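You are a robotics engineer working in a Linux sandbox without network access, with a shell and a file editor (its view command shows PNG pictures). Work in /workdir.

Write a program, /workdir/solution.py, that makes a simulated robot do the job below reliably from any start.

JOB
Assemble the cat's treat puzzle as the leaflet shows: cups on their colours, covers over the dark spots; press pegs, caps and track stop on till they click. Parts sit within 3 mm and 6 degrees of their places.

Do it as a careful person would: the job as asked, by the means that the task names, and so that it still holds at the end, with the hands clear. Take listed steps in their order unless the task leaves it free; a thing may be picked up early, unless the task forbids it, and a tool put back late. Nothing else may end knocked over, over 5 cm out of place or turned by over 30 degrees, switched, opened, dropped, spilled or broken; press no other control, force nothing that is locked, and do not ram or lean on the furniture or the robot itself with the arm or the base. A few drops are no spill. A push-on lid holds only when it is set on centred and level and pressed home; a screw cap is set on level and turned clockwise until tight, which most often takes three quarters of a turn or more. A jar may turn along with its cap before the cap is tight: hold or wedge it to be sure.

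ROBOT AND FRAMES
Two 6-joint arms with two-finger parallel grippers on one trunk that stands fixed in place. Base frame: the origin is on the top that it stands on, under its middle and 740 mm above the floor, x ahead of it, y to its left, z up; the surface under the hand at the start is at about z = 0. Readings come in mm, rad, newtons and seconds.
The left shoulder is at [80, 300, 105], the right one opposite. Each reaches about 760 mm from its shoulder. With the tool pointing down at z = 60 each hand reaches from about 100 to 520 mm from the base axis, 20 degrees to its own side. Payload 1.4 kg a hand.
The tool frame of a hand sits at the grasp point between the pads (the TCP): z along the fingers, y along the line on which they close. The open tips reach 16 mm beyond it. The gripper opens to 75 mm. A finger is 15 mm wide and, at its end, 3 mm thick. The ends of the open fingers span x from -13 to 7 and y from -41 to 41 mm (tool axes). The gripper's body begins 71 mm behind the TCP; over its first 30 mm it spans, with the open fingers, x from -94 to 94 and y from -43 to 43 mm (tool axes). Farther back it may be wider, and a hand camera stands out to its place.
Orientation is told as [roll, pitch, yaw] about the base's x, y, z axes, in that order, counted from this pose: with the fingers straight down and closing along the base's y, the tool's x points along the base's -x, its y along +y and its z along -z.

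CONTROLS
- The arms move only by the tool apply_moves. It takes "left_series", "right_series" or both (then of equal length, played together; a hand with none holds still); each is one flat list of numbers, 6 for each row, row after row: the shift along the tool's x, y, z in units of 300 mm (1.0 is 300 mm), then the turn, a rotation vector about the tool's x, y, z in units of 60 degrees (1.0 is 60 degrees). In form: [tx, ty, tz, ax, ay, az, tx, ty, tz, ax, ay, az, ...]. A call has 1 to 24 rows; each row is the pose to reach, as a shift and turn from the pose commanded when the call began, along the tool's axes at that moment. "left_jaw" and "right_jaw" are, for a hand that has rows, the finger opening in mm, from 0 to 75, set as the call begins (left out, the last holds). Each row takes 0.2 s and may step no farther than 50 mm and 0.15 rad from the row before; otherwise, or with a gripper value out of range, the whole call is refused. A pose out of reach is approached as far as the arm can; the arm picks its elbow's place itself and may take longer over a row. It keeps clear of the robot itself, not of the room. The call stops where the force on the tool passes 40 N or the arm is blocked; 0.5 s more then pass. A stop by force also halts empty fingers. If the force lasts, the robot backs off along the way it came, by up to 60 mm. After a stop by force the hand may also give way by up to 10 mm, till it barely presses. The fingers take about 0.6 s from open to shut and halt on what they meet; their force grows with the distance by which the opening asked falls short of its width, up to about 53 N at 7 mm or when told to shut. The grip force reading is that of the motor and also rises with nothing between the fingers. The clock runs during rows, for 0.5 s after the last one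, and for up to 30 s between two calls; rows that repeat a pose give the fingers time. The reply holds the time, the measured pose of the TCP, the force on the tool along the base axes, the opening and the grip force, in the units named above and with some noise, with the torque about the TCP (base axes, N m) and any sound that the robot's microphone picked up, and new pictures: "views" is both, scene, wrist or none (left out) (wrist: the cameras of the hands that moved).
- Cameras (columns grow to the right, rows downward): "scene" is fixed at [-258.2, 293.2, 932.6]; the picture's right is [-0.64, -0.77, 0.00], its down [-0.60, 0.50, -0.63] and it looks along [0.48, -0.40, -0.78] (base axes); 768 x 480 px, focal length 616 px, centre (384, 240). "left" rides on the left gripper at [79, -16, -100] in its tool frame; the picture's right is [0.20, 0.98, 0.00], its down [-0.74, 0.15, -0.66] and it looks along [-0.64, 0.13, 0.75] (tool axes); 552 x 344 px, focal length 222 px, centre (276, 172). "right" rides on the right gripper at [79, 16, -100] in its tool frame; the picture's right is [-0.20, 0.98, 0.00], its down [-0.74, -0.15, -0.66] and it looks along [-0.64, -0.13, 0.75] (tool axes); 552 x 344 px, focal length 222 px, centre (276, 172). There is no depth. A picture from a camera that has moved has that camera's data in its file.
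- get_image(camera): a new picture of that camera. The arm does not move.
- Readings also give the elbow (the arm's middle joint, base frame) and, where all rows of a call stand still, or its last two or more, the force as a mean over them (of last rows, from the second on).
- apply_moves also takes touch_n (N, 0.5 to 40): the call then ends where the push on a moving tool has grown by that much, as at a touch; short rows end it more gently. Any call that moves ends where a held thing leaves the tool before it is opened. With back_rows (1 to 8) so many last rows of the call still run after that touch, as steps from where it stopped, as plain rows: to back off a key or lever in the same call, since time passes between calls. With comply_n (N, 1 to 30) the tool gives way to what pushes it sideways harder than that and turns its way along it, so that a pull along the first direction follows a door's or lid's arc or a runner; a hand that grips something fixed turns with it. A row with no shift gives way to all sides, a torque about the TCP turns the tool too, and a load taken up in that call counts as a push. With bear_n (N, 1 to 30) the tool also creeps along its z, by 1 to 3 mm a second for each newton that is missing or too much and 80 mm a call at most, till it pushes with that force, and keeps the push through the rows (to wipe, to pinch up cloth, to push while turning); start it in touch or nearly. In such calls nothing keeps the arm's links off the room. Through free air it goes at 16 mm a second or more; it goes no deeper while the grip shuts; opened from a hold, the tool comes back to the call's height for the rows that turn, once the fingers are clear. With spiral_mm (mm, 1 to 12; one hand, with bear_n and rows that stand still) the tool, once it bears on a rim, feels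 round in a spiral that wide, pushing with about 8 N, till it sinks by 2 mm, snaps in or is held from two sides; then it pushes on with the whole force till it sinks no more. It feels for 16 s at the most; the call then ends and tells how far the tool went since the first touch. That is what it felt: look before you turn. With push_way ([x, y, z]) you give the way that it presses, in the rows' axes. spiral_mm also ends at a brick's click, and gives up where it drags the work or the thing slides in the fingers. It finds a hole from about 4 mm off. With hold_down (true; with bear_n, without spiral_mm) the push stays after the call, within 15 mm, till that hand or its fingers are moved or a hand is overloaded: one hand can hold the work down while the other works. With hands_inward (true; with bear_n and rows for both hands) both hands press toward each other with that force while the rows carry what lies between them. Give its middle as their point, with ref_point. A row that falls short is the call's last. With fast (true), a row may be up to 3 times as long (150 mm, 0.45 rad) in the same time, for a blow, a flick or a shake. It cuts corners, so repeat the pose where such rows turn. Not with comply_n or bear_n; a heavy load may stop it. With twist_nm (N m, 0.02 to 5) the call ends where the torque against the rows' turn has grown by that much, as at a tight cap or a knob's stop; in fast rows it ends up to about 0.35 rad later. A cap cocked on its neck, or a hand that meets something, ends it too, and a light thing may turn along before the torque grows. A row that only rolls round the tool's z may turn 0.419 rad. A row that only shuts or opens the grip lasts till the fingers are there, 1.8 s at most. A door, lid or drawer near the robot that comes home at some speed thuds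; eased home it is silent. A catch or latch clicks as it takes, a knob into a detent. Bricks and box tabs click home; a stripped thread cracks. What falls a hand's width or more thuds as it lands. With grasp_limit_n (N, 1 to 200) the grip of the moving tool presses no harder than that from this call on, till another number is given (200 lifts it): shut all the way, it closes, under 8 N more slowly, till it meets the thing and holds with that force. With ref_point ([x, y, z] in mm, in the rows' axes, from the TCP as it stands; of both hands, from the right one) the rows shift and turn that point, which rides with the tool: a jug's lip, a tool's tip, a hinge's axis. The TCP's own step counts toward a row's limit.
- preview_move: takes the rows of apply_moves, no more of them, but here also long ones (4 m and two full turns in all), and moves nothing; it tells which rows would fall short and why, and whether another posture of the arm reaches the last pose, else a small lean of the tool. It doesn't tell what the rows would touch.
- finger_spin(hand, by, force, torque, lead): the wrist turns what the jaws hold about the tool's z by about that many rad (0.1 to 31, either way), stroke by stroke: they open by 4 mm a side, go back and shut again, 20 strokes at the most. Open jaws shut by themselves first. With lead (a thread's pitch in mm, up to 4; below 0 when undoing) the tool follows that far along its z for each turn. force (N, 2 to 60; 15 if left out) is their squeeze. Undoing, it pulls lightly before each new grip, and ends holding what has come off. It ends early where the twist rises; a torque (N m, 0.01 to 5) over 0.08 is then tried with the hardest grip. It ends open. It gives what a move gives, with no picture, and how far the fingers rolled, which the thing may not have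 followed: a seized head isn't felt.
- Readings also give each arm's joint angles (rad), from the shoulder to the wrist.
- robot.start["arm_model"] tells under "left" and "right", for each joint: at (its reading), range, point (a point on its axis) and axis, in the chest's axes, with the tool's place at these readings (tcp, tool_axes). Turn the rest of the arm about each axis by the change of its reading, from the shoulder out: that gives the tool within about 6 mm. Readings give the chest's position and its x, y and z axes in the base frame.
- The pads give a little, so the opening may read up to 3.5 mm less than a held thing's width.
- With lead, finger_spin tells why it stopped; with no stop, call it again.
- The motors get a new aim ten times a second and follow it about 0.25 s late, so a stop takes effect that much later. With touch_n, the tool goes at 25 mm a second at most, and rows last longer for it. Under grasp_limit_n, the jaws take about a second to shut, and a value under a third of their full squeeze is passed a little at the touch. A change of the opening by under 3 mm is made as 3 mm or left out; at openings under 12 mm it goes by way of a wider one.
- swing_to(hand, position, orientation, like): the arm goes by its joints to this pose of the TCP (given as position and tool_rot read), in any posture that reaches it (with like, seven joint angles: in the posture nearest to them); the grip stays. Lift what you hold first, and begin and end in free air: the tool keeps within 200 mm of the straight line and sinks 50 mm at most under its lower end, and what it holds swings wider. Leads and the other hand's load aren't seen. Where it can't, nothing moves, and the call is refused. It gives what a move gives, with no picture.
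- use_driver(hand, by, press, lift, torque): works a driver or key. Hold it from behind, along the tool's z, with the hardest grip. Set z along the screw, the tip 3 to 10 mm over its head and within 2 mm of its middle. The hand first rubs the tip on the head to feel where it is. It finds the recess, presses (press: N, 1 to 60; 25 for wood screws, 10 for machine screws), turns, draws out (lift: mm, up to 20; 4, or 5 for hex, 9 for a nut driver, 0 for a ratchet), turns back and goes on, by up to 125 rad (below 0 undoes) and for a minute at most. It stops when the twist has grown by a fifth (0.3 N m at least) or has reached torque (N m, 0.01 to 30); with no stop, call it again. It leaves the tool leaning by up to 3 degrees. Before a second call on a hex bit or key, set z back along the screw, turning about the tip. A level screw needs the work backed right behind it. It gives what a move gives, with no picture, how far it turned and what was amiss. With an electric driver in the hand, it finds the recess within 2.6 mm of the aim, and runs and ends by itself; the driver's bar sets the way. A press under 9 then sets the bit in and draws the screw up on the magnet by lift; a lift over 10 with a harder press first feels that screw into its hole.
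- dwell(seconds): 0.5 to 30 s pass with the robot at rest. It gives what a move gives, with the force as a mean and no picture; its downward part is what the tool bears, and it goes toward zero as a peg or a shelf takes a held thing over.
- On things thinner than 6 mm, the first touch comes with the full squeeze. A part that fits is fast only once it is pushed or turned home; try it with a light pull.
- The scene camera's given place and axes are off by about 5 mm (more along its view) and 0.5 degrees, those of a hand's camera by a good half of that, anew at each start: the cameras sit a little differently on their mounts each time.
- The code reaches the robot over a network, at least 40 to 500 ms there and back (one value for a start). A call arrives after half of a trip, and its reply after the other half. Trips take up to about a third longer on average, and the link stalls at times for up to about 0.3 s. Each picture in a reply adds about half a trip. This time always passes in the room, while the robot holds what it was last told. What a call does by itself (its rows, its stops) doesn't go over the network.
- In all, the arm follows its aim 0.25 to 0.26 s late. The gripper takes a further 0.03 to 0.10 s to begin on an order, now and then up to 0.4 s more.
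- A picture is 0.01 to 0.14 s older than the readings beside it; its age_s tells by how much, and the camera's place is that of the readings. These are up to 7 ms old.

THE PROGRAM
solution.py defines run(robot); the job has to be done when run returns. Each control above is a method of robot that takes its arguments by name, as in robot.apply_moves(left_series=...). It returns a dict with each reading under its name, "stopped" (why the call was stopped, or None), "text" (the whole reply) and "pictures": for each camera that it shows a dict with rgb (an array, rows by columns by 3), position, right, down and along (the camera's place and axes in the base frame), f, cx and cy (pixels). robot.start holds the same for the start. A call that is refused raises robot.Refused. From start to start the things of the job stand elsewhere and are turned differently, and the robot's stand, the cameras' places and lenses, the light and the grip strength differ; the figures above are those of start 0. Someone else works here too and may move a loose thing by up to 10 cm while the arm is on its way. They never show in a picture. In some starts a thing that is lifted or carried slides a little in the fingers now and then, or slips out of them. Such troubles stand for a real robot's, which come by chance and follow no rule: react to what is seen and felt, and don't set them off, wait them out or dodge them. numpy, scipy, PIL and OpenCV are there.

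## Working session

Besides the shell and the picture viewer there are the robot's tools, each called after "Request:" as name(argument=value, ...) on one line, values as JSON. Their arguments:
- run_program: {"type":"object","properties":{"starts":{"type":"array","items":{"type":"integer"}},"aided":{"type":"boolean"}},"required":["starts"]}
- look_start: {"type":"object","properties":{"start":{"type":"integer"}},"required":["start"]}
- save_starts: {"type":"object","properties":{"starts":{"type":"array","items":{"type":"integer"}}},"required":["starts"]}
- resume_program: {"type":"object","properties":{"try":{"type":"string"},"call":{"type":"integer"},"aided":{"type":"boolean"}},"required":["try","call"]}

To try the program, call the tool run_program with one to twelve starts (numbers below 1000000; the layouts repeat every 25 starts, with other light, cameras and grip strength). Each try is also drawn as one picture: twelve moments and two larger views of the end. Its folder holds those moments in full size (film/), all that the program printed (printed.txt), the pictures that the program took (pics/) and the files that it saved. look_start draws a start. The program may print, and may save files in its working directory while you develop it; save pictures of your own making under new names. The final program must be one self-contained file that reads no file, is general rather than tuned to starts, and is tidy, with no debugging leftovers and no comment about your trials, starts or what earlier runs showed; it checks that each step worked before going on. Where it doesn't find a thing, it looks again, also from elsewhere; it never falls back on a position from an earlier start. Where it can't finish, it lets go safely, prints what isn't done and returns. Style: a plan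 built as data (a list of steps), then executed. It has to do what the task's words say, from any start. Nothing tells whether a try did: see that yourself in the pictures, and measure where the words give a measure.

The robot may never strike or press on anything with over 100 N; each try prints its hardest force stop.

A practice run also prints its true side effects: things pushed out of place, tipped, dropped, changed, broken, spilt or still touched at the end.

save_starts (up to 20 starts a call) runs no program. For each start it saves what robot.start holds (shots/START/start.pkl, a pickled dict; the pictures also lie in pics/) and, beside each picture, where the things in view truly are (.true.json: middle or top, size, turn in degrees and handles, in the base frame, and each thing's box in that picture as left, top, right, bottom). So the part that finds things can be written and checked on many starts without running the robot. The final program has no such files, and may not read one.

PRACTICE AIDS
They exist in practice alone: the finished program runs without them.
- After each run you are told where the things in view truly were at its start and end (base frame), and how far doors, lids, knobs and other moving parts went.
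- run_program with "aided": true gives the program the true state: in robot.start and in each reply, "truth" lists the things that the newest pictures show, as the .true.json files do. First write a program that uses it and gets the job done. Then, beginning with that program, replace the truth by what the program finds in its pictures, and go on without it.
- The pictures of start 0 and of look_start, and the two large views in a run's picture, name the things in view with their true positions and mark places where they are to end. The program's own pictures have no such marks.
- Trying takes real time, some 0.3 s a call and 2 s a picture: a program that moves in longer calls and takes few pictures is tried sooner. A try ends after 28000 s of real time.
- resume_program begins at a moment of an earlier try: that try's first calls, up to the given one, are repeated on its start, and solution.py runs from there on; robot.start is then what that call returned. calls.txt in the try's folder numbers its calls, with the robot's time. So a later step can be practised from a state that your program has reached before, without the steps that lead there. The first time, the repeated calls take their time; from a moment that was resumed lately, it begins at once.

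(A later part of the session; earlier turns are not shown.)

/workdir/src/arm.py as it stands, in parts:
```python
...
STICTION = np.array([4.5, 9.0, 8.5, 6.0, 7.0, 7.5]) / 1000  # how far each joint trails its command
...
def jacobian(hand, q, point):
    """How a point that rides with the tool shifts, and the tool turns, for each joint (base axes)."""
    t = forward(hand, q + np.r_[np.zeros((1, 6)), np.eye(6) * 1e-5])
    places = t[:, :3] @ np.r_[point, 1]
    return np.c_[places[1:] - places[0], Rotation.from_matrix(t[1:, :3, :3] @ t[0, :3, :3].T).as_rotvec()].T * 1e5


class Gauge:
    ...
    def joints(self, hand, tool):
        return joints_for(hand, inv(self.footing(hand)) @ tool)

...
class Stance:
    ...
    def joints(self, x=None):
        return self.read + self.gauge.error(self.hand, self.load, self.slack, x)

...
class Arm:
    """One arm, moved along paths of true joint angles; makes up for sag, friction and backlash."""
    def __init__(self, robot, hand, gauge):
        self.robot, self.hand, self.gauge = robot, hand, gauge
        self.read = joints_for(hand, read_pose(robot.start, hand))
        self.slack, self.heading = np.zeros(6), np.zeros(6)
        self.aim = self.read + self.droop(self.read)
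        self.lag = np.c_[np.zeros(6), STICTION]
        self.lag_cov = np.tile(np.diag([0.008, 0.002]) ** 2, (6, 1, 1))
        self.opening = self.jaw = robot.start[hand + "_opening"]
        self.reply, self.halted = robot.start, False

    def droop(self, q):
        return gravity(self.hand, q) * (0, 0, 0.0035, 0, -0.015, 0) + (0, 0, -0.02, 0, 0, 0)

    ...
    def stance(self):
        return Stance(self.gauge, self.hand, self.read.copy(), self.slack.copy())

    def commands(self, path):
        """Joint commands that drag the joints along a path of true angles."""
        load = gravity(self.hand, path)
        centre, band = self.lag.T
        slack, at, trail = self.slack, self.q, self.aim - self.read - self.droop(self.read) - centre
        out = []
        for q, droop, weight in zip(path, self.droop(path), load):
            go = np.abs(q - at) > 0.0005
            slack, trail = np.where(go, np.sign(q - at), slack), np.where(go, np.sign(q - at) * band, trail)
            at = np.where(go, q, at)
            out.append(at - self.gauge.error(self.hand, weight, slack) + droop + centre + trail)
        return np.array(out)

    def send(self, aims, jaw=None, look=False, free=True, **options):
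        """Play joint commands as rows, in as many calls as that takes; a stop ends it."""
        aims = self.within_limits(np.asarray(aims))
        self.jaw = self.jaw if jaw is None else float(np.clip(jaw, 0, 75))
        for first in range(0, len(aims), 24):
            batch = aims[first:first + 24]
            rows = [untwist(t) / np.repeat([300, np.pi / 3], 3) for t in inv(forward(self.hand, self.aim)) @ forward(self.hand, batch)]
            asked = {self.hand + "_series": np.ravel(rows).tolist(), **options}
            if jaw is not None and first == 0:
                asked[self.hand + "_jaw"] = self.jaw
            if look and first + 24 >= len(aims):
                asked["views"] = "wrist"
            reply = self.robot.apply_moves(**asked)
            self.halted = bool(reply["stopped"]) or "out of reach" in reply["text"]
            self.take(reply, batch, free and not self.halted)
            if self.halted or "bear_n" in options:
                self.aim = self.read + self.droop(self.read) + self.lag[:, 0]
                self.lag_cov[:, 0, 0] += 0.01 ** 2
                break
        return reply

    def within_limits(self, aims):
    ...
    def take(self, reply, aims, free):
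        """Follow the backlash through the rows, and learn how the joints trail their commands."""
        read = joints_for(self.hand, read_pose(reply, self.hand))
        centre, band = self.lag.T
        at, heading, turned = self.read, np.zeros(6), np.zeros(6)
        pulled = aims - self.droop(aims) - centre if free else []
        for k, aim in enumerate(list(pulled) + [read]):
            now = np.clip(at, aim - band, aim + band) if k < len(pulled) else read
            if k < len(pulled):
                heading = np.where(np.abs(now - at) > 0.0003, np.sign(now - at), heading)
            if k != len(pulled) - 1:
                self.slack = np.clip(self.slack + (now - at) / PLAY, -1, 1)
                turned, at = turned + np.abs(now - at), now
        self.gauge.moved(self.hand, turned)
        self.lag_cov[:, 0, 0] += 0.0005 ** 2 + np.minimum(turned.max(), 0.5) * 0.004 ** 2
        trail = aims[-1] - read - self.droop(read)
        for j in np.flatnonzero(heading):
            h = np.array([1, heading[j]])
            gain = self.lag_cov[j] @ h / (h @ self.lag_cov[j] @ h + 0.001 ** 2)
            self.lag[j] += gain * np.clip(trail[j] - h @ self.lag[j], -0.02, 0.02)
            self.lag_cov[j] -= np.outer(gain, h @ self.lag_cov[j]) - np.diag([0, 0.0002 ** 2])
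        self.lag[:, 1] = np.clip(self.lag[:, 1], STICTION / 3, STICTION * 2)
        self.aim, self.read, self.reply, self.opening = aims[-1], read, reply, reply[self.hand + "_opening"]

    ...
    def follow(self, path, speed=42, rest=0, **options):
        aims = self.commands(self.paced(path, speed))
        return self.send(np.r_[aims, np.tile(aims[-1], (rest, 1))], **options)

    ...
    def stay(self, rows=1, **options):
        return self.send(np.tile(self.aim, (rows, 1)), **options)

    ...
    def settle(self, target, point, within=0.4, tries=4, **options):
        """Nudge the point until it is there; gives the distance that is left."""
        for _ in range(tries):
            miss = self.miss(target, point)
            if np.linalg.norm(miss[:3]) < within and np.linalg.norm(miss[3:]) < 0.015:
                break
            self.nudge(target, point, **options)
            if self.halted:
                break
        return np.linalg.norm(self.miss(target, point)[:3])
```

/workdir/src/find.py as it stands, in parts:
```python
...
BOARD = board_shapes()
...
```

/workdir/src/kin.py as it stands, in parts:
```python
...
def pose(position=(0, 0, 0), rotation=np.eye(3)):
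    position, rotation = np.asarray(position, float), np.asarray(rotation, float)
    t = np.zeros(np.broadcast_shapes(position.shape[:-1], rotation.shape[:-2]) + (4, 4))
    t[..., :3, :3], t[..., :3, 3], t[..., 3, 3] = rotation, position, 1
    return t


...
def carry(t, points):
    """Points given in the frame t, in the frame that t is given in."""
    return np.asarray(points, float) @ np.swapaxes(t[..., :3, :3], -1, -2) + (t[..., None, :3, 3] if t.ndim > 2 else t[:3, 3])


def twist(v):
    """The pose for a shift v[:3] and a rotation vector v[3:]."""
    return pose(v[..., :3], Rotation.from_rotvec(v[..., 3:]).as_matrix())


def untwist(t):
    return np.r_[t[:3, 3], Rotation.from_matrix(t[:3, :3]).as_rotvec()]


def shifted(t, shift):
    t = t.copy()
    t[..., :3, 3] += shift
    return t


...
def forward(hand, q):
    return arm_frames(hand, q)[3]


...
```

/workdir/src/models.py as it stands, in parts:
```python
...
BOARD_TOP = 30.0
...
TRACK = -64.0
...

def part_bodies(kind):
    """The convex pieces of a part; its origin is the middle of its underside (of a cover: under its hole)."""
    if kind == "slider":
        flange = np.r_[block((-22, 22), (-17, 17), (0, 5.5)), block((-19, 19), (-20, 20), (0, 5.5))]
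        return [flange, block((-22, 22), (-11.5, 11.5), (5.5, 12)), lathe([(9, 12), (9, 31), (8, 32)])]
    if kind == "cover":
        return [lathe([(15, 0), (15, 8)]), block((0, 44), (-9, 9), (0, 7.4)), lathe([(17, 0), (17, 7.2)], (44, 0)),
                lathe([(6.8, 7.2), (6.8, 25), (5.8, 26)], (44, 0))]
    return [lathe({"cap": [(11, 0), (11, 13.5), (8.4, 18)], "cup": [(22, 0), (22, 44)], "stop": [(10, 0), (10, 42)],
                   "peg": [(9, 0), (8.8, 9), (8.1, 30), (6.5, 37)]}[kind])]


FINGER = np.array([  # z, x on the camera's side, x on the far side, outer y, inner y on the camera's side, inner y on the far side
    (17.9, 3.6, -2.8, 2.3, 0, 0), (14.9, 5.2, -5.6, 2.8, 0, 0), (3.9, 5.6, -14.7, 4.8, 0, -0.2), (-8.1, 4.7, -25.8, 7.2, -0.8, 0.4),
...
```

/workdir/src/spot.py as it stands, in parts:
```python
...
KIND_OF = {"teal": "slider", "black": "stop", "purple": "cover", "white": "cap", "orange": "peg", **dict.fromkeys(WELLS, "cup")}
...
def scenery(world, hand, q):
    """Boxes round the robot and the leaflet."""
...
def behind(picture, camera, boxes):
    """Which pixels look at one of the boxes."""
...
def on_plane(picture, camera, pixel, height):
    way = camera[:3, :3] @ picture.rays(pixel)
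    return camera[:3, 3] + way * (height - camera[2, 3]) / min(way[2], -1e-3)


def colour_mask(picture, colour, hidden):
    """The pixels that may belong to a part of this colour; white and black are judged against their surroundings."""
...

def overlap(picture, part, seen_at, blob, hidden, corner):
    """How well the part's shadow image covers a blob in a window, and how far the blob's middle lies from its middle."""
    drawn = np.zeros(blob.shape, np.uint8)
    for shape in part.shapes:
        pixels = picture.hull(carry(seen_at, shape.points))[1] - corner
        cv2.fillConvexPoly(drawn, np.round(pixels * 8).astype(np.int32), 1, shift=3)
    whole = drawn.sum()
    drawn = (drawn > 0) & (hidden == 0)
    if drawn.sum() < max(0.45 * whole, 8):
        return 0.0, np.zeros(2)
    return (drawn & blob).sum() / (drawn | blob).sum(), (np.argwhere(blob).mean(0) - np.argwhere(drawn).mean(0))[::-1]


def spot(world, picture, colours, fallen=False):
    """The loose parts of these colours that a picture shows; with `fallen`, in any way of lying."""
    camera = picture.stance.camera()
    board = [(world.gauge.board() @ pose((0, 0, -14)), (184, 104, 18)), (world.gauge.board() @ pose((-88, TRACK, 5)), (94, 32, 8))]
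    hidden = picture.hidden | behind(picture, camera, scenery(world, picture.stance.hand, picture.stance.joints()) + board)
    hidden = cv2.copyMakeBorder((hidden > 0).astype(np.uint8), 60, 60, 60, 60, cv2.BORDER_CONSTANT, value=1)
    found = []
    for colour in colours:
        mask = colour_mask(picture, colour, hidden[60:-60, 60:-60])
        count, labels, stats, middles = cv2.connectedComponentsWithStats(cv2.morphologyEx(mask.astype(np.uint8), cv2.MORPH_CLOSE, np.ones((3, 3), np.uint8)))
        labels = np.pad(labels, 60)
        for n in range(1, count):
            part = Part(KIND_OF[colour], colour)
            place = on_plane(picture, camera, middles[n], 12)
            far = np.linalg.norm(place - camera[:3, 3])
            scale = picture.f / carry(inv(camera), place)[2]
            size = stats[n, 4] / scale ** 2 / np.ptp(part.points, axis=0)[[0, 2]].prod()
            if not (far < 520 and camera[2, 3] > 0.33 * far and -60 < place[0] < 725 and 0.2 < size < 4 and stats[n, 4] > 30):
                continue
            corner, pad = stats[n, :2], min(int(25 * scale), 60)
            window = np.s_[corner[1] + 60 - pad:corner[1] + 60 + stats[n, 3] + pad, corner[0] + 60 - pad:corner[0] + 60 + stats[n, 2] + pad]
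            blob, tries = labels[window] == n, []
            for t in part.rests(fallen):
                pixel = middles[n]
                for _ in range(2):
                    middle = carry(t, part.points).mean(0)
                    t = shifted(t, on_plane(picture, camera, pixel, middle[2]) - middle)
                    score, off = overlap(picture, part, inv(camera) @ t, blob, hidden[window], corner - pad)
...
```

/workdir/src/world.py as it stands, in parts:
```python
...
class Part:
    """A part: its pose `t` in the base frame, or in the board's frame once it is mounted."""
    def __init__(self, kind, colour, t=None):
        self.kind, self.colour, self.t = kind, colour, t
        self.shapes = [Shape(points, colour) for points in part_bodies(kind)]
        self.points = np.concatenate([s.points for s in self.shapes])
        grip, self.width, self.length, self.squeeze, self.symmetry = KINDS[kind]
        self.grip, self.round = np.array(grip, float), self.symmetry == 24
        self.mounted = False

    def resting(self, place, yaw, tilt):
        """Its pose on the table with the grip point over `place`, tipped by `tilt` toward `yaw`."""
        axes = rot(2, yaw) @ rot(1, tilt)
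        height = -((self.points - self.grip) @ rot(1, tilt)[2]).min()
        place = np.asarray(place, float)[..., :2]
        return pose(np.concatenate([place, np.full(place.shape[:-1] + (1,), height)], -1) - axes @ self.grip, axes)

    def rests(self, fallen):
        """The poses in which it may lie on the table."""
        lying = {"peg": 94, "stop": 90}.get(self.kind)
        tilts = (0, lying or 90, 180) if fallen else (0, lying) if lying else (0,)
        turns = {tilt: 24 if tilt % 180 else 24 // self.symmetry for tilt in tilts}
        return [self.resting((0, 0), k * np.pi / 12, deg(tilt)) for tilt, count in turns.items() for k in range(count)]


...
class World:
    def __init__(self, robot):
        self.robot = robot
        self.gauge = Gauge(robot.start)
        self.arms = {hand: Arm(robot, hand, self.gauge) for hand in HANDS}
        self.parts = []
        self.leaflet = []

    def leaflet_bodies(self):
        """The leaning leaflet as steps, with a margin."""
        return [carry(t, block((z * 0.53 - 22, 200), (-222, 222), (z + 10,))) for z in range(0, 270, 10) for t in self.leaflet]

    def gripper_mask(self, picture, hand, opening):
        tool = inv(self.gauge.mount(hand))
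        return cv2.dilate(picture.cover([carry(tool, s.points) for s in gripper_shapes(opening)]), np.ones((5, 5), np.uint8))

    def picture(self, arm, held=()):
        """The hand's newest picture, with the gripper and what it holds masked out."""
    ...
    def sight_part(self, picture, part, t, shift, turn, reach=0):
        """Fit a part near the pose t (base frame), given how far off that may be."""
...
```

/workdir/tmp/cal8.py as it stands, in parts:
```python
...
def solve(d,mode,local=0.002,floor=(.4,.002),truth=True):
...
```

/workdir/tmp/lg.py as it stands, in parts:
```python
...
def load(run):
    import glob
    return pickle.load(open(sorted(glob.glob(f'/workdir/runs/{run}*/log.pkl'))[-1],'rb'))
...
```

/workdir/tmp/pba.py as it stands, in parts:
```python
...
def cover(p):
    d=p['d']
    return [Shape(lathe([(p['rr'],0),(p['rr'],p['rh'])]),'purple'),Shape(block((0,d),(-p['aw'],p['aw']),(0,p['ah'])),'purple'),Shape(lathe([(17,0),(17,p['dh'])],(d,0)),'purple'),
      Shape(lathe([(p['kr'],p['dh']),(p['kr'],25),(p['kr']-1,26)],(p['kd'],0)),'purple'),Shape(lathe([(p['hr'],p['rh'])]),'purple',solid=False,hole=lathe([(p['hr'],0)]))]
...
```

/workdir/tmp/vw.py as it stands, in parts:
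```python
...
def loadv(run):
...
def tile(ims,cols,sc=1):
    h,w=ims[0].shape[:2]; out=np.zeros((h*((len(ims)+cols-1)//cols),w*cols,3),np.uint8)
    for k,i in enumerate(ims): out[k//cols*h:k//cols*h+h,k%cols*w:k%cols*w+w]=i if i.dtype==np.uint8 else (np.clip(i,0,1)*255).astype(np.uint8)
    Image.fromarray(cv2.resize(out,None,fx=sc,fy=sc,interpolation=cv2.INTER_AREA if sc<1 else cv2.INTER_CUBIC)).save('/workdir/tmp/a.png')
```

```bash
cd /workdir
cat > tmp/sub.py <<'E'
def sub(f,*pairs):
    f='/workdir/src/'+f; s=open(f).read()
    for a,b in pairs:
        assert s.count(a)==1,(f,s.count(a),a); s=s.replace(a,b)
    open(f,'w').write(s)
def cut(f,a,b,new):
    f='/workdir/src/'+f; s=open(f).read(); i=s.index(a); j=s.index(b,i) if b else len(s)
    open(f,'w').write(s[:i]+new+s[j:])
E
cd tmp; python - <<'E'
from sub import *
sub('see.py',
("""        like = likeness(hsv[rows], colour)
        if colour in""","""        like = likeness(hsv[rows], colour) if colour else None
        if colour is None:
            fit = 0.4
        elif colour in"""),
("""            fit = like[:, :-8] * (1 - 0.9 * like[:, 8:])
""","""            fit = np.maximum(like[:, :-8] * (1 - 0.9 * like[:, 8:]), 0.3 * (reach <= 2 and around is None))
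"""),
("""    \"\"\"A convex body or a flat mark of one colour, with the colour that surrounds it if that is known.\"\"\"""","""    \"\"\"A convex body or a flat mark, with its colour and the colour that surrounds it where these are known.\"\"\""""),
("solid=True, weight=1.0, hole=None):","solid=True, weight=1.0):"),
("self.solid, self.weight, self.hole = solid, weight, hole","self.solid, self.weight = solid, weight"),
("""        if shape.hole is not None:
            keep &= picture.at(picture.cover([carry(t, shape.hole)]), pixels - 0.5 * normal) > 0
            normal = -normal
        else:
            keep &= picture.at(count, pixels + 2.2 * normal) == 0
            if not shape.solid:
                keep &= picture.at(count, pixels - 2.0 * normal) == 0
""","""        keep &= picture.at(count, pixels + 2.2 * normal) == 0
        if not shape.solid:
            keep &= picture.at(count, pixels - 2.0 * normal) == 0
"""),
("""    \"\"\"Move the shapes onto their edges. `spread` is the guess's covariance, or its six standard deviations.\"\"\"""",
 """    \"\"\"Move the shapes onto their edges; `spread` is the guess's covariance. Blur may widen all outlines alike.\"\"\""""),
("""    spread = np.asarray(spread, float)
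    prior = np.linalg.inv(spread) if spread.ndim == 2 else np.diag(spread ** -2.0)
    t, info, agree, seen = (guess if start is None else start), prior, 0, 0
""","""    prior = np.diag([0.4 ** -2] * 7)
    prior[:6, :6] = np.linalg.inv(spread)
    t, wider = (guess if start is None else start), 0.0
"""),
("return Fit(t, np.linalg.inv(prior), 0, seen)","return Fit(t, spread, 0, seen)"),
("miss = ((edges - picture.project(seen_at)) * normals).sum(1)","miss = ((edges - picture.project(seen_at)) * normals).sum(1) - wider"),
("jacobian = np.c_[pull, np.cross(points, pull)]","jacobian = np.c_[pull, np.cross(points, pull), np.ones(seen)]"),
("            t = t @ twist(np.linalg.solve(info, jacobian.T @ (w * miss) - prior @ untwist(inv(guess) @ t)))\n",
 "            step = np.linalg.solve(info, jacobian.T @ (w * miss) - prior @ np.r_[untwist(inv(guess) @ t), wider])\n            t, wider = t @ twist(step[:6]), wider + step[6]\n"),
("    return Fit(t, np.linalg.inv(info), agree, seen)","    fit_outline.wider = wider  #D\n    return Fit(t, np.linalg.inv(info)[:6, :6], agree, seen)"))
cut('models.py','def part_bodies','FINGER =','''def part_shapes(kind, colour):
    """The convex pieces of a part; its origin is the middle of its underside (of a cover: under its hole)."""
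    if kind == "cap":
        return [Shape(lathe([(11, 13.5), (8.4, 18)]), colour), Shape(lathe([(11, 0), (11, 13.5)]), None, solid=False, weight=0.5)]
    if kind == "slider":
        flange = np.r_[block((-22, 22), (-17, 17), (0, 5.5)), block((-19, 19), (-20, 20), (0, 5.5))]
        bodies = [flange, block((-22, 22), (-11.5, 11.5), (5.5, 12)), lathe([(9, 12), (9, 31), (8, 32)])]
    elif kind == "cover":
        bodies = [lathe([(15, 0), (15, 8)]), block((0, 44), (-9, 9), (0, 7.4)), lathe([(17, 0), (17, 7.2)], (44, 0)),
                  lathe([(6.8, 7.2), (6.8, 25), (5.8, 26)], (44, 0))]
    else:
        bodies = [lathe({"cup": [(22, 0), (22, 44)], "stop": [(10, 0), (10, 42)], "peg": [(9, 0), (8.8, 9), (8.1, 30), (6.5, 37)]}[kind])]
    return [Shape(points, colour) for points in bodies]


''')
sub('world.py',("self.shapes = [Shape(points, colour) for points in part_bodies(kind)]","self.shapes = part_shapes(kind, colour)"),
("""        self.mounted = False
""","""        self.mounted = False

    def middle(self):
        return carry(self.t, self.points.mean(0))
"""),
("def resting(self, place, yaw, tilt):","def resting(self, place, yaw, tilt, level=0.0):"),
("Its pose on the table with","Its pose on a level surface with"),
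("height = -((self.points - self.grip) @ rot(1, tilt)[2]).min()","height = level - ((self.points - self.grip) @ rot(1, tilt)[2]).min()"),
("def rests(self, fallen):","def rests(self, fallen, level):"),("may lie on the table","may lie on a level surface"),
("deg(tilt)) for tilt, count","deg(tilt), level) for tilt, count"))
sub('arm.py',("""        self.reply, self.halted = robot.start, False
""","""        self.reply, self.halted, self.synced = robot.start, False, False
        self.wrist_trail, self.clicks = np.array([0.004, 0.006]), 0
"""),
("np.diag([0.008, 0.002]) ** 2","np.diag([0.004, 0.002]) ** 2"),
("self.slack, self.heading = np.zeros(6), np.zeros(6)","self.slack = np.zeros(6)"),
("""    def commands(self, path):""","""    def centred(self):
        \"\"\"The commands that leave every joint where it is, furthest from slipping either way.\"\"\"
        return self.read + self.droop(self.read) + self.lag[:, 0]

    def sync(self):
        \"\"\"Rows count from the last commanded pose, which is unknown at first and after a stop: command one outright.\"\"\"
        aim = self.centred()
        t = forward(self.hand, aim)
        try:
            reply = self.robot.swing_to(hand=self.hand, position=t[:3, 3].tolist(), like=self.reply[self.hand + "_joint angles"],
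                                        orientation=Rotation.from_matrix(t[:3, :3] @ DOWN).as_euler("xyz").tolist())
        except self.robot.Refused:
            return
        self.take(reply, [aim], False)
        self.synced = not reply["stopped"]

    def commands(self, path):"""),
("""            if self.halted or "bear_n" in options:
                self.aim = self.read + self.droop(self.read) + self.lag[:, 0]
                self.lag_cov[:, 0, 0] += 0.01 ** 2
                break
        return reply
""","""            if self.halted:
                self.aim, self.synced = self.centred(), False
                break
"""),
("""        centre, band = self.lag.T
        at, heading""","""        self.clicks += "snap" in reply["text"] or "click" in reply["text"]
        centre, band = self.lag.T
        at, heading"""),
("for j in np.flatnonzero(heading):","for j in np.flatnonzero(heading * self.synced):"),
("self.lag_cov[:, 0, 0] += 0.0005 ** 2 + np.minimum(turned.max(), 0.5) * 0.004 ** 2","self.lag_cov[:, 0, 0] += 0.0003 ** 2 + np.minimum(turned.max(), 0.5) * 0.002 ** 2"),
("@ h + 0.001 ** 2)","@ h + (STICTION[j] / 3) ** 2)"),
("return self.send(np.r_[aims","self.send(np.r_[aims"),
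("""        return self.send(np.tile(self.aim, (rows, 1)), **options)""","""        self.send(np.tile(self.centred(), (rows, 1)), free=False, **options)"""))
s=open('/workdir/src/arm.py').read()+'''
    def trim(self, point, place, within=0.4, tries=5):
        """With two wrist joints alone, shift a point of the tool till a dip of the shoulder would take it through `place`."""
        for _ in range(tries):
            slope, miss = jacobian(self.hand, self.q, point)[:3], place - carry(self.tool, point)
            step = np.linalg.solve(slope[:, [3, 4, 1]], miss)[:2]
            off = np.abs(step) * np.linalg.norm(slope[:, 3:5], axis=0) > within
            if not off.any():
                break
            back, on = self.centred(), self.centred()
            back[3:5] += off * (step - 0.011 - self.lag[3:5, 1])
            on[3:5] += off * (step + self.wrist_trail)
            wanted = self.read[3:5] + step
            self.send([back, back, on], free=False)
            self.wrist_trail += 0.3 * off * np.clip(wanted - self.read[3:5], -0.006, 0.006)

    def dip(self, point, by, **options):
        """Lower a point of the tool with the shoulder alone; a negative amount raises it."""
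        turn = np.eye(6)[1] * -by / jacobian(self.hand, self.q, point)[2, 1]
        self.send(self.centred() + np.sign(turn) * self.lag[:, 1] + turn * np.array([[0.25], [0.65], [1]]), free=False, **options)
'''
open('/workdir/src/arm.py','w').write(s)
# spot
cut('spot.py','def overlap',None,'''def overlap(picture, part, seen_at, blob, hidden, corner):
    """How well the part's shadow image covers a blob in a window, and how far the blob's middle lies from its middle."""
    drawn = np.zeros(blob.shape, np.uint8)
    for shape in part.shapes:
        if shape.solid:
            pixels = picture.hull(carry(seen_at, shape.points))[1] - corner
            cv2.fillConvexPoly(drawn, np.round(pixels * 8).astype(np.int32), 1, shift=3)
    whole = drawn.sum()
    drawn = (drawn > 0) & (hidden == 0)
    if drawn.sum() < max(0.45 * whole, 8):
        return 0.0, np.zeros(2)
    return (drawn & blob).sum() / (drawn | blob).sum(), (np.argwhere(blob).mean(0) - np.argwhere(drawn).mean(0))[::-1]


def spot(world, picture, colours, fallen=False):
    """The loose parts of these colours that a picture shows; with `fallen`, in any way of lying and on the board too."""
    camera, board = picture.stance.camera(), world.gauge.board()
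    boxes = scenery(world, picture.stance.hand, picture.stance.joints())
    if fallen:
        alike = [s.points for s in BOARD if s.colour in colours or (s.colour == "brown" and "black" in colours)]
        alike += [carry(p.t, s.points) for p in world.parts if p.mounted for s in p.shapes]
        hidden = cv2.dilate(picture.cover([carry(inv(camera) @ board, points) for points in alike]), np.ones((3, 3), np.uint8))
    else:
        hidden = behind(picture, camera, [(board @ pose((0, 0, -14)), (184, 104, 18)), (board @ pose((-88, TRACK, 5)), (94, 32, 8))])
    hidden = np.pad(((hidden | picture.hidden | behind(picture, camera, boxes)) > 0).astype(np.uint8), 60, constant_values=1)
    found = []
    for colour in colours:
        mask = colour_mask(picture, colour, hidden[60:-60, 60:-60])
        count, labels, stats, middles = cv2.connectedComponentsWithStats(cv2.morphologyEx(mask.astype(np.uint8), cv2.MORPH_CLOSE, np.ones((3, 3), np.uint8)))
        labels = np.pad(labels, 60)
        for n in range(1, count):
            part = Part(KIND_OF[colour], colour)
            level = world.level_at(on_plane(picture, camera, middles[n], BOARD_TOP + 12)) if fallen else 0.0
            place = on_plane(picture, camera, middles[n], level + 12)
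            far = np.linalg.norm(place - camera[:3, 3])
            scale = picture.f / carry(inv(camera), place)[2]
            size = stats[n, 4] / scale ** 2 / np.ptp(part.points, axis=0)[[0, 2]].prod()
            if not (far < 520 and camera[2, 3] - level > 0.33 * far and -60 < place[0] < 725 and 0.2 < size < 4 and stats[n, 4] > 30):
                continue
            corner, pad = stats[n, :2], min(int(25 * scale), 60)
            window = np.s_[corner[1] + 60 - pad:corner[1] + 60 + stats[n, 3] + pad, corner[0] + 60 - pad:corner[0] + 60 + stats[n, 2] + pad]
            blob, tries = labels[window] == n, []
            for t in part.rests(fallen, level):
                pixel = middles[n]
                for _ in range(2):
                    middle = carry(t, part.points).mean(0)
                    t = shifted(t, on_plane(picture, camera, pixel, middle[2]) - middle)
                    score, off = overlap(picture, part, inv(camera) @ t, blob, hidden[window], corner - pad)
                    pixel = pixel + off
                tries.append((score, t))
            tries.sort(key=lambda o: -o[0])
            fits = [world.sight_part(picture, part, t, (5, 5, 0.3), (0.003, 0.003, 0.2)) for score, t in tries[:4] if score > max(0.4, tries[0][0] - 0.1)]
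            if fits:
                fit = max(fits, key=lambda f: f.agree * f.share)
                match = overlap(picture, part, fit.t, blob, hidden[window], corner - pad)[0]
                part.t, part.far, part.worth = fit.pose, far, ramp(match, 0.3 if part.kind == "cup" else 0.4, 0.8) * ramp(fit.share, 0.3, 0.8)
                found.append(part)
    return found


def tally(sightings, colour, others):
    """Gather the sightings of one colour into parts, the surest first, leaving out those where another part lies."""
    groups = []
    for part in sorted((p for p in sightings if p.colour == colour), key=lambda p: -p.worth):
        near = [g for g in groups if np.linalg.norm(g[0].middle() - part.middle()) < 22]
        if near:
            near[0].append(part)
        elif all(np.linalg.norm(p.middle() - part.middle()) > (p.width + part.width) * 0.55 for p in others):
            groups.append([part])
    parts = []
    for group in groups:
        weights = np.array([(p.worth + 0.01) / p.far ** 2 for p in group])
        axes = np.array([p.t[:3, 2 if p.round else 0] for p in group])
        best = group[(((axes @ axes.T > 0.95) + np.eye(len(group)) / 9) @ weights).argmax()]
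        part = Part(best.kind, colour, shifted(best.t, (np.average([p.middle() for p in group], 0, weights) - best.middle()) * (1, 1, 0)))
        part.worth = sum(p.worth for p in group)
        parts.append(part)
    return sorted(parts, key=lambda p: -p.worth)
''')
sub('world.py',("""    def gripper_mask(""","""    def level_at(self, place):
        \"\"\"The height of the surface at a place: the board's top or the table.\"\"\"
        return BOARD_TOP * (np.abs(carry(inv(self.gauge.board()), place)[:2]) < (180, 100)).all()

    def gripper_mask("""),
("""        self.leaflet = []
""","""        self.leaflet = []

    def loose(self, colour=None):
        return [part for part in self.parts if not part.mounted and colour in (None, part.colour)]
"""))
E
cat > t5.py <<'E'
from vw import *
O={**pickle.load(open('sight0.pkl','rb')),**pickle.load(open('sight4.pkl','rb'))}
for s in map(int,sys.argv[1:]):
    W,V,T,L=loadv('016_start%d'%s); W.leaflet=[O[s][2]]
    S=[p for v in V for p in spot(W,v,KIND_OF)]; print(s,end=' ')
    for col,n in (('red',1),('yellow',1),('green',1),('blue',1),('teal',3),('purple',2),('orange',7),('black',1),('white',2)):
        ps=tally(S,col,W.parts); W.parts+=ps[:n]; out=[]
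        for p in ps[:n+1]:
            e=min([np.linalg.norm((np.array(t['centre'])-carry(p.t,(23*(p.kind=='cover'),0,p.length/2)))[:2]) for t in T if p.kind in t['name']]+[999])
            out.append('%.1f%s'%(p.worth,'(%.0f)'%e if e<20 else '?'))
        print(col[0],' '.join(out[:n]),'|',' '.join(out[n:]),end=' ')
    print()
E
(python t5.py 0 1 2 3 > o0.txt &  python t5.py 4 5 6 7 > o4.txt; wait); cat o0.txt o4.txt
```

```text
0 r 4.0(2) |  y 5.9(2) |  g 4.3(2) |  b 5.0(2) |  t 9.6(2) 2.0(4) 1.0(4) |  p 6.9(1) 5.6(3) | 0.0? o 9.4? 7.2? 5.9(3) 3.0? 3.0(3) 2.0(2) 2.0? |  b 5.0(4) | 0.2? w 3.0(2) 2.5(1) | 0.1? 
1 r 0.8(3) |  y 0.9(2) |  g 5.5(3) |  b 2.6(5) |  t 6.4(2) 5.0(3) 4.0(5) |  p 5.9(3) 4.5(4) | 0.4? o 9.3? 6.8(2) 6.0? 4.0(2) 3.9? 3.0? 2.7(2) |  b 4.8(3) | 0.2? w 2.0(2) 1.0(2) | 0.2? 
2 r 0.6(2) |  y 1.8(4) |  g 3.2(2) |  b 2.0(3) |  t 5.9(1) 5.0(1) 5.0(2) |  p 3.0(2) 2.7(2) |  o 9.7(2) 9.3(1) 7.0(2) 6.8(1) 5.1(1) 4.0(3) 3.0? |  b 7.6(1) | 0.0? w 2.0(4) 1.8(4) | 0.3? 
3 r 1.0(6) |  y 0.1(10) |  g 3.6(0) |  b 11.2(1) |  t 7.0(1) 5.0(2) 3.0(2) |  p 4.0(0) 2.0(1) |  o 10.0(1) 8.6? 4.8(2) 4.8(1) 4.0(1) 3.6(2) 2.0(2) |  b 2.7(3) | 0.4? w 7.6(1) 2.0(1) | 0.1? 
4 r 1.7(3) |  y 5.7(2) |  g 2.5(2) |  b 5.3(2) |  t 4.0(0) 2.0(1) 2.0(2) |  p 3.0(2) 3.0(5) |  o 9.3? 8.3? 5.8(1) 5.0(4) 4.8(1) 3.6? 3.0? |  b 4.2(1) | 0.0? w 5.8(3) 3.0(4) | 0.8? 
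5 r 3.8(3) |  y 9.7(3) |  g 2.2(2) |  b 6.2(3) |  t 7.6(3) 2.3(5) 1.3(4) |  p 7.3(3) 5.0(1) | 0.8? o 5.6(2) 5.4(3) 4.7(3) 3.7(1) 2.9(4) 2.8(2) 2.1(4) |  b 2.8(5) | 0.2? w 3.4(3) 3.0(3) | 0.1? 
6 r 6.0(2) |  y 1.0(2) |  g 3.8(2) |  b 5.6(3) |  t 4.0(2) 3.0(2) 2.8(2) |  p 5.3(2) 5.0(2) |  o 11.7(1) 5.8(1) 5.0(1) 5.0(1) 3.0(2) 2.0(1) 2.0(2) |  b 7.0(1) | 0.5? w 8.9(2) 3.0(2) | 0.2? 
7 r 2.0(3) |  y 1.0(2) |  g 4.1(2) |  b 2.6(2) |  t 9.4(2) 3.9(2) 3.1(3) |  p 3.0(2) 2.0(2) |  o 10.2? 8.1(2) 7.1(2) 6.7(3) 4.0? 3.0(2) 2.0? |  b 6.3(2) | 0.2? w 5.5(2) 2.9(3) | 0.4? 
```

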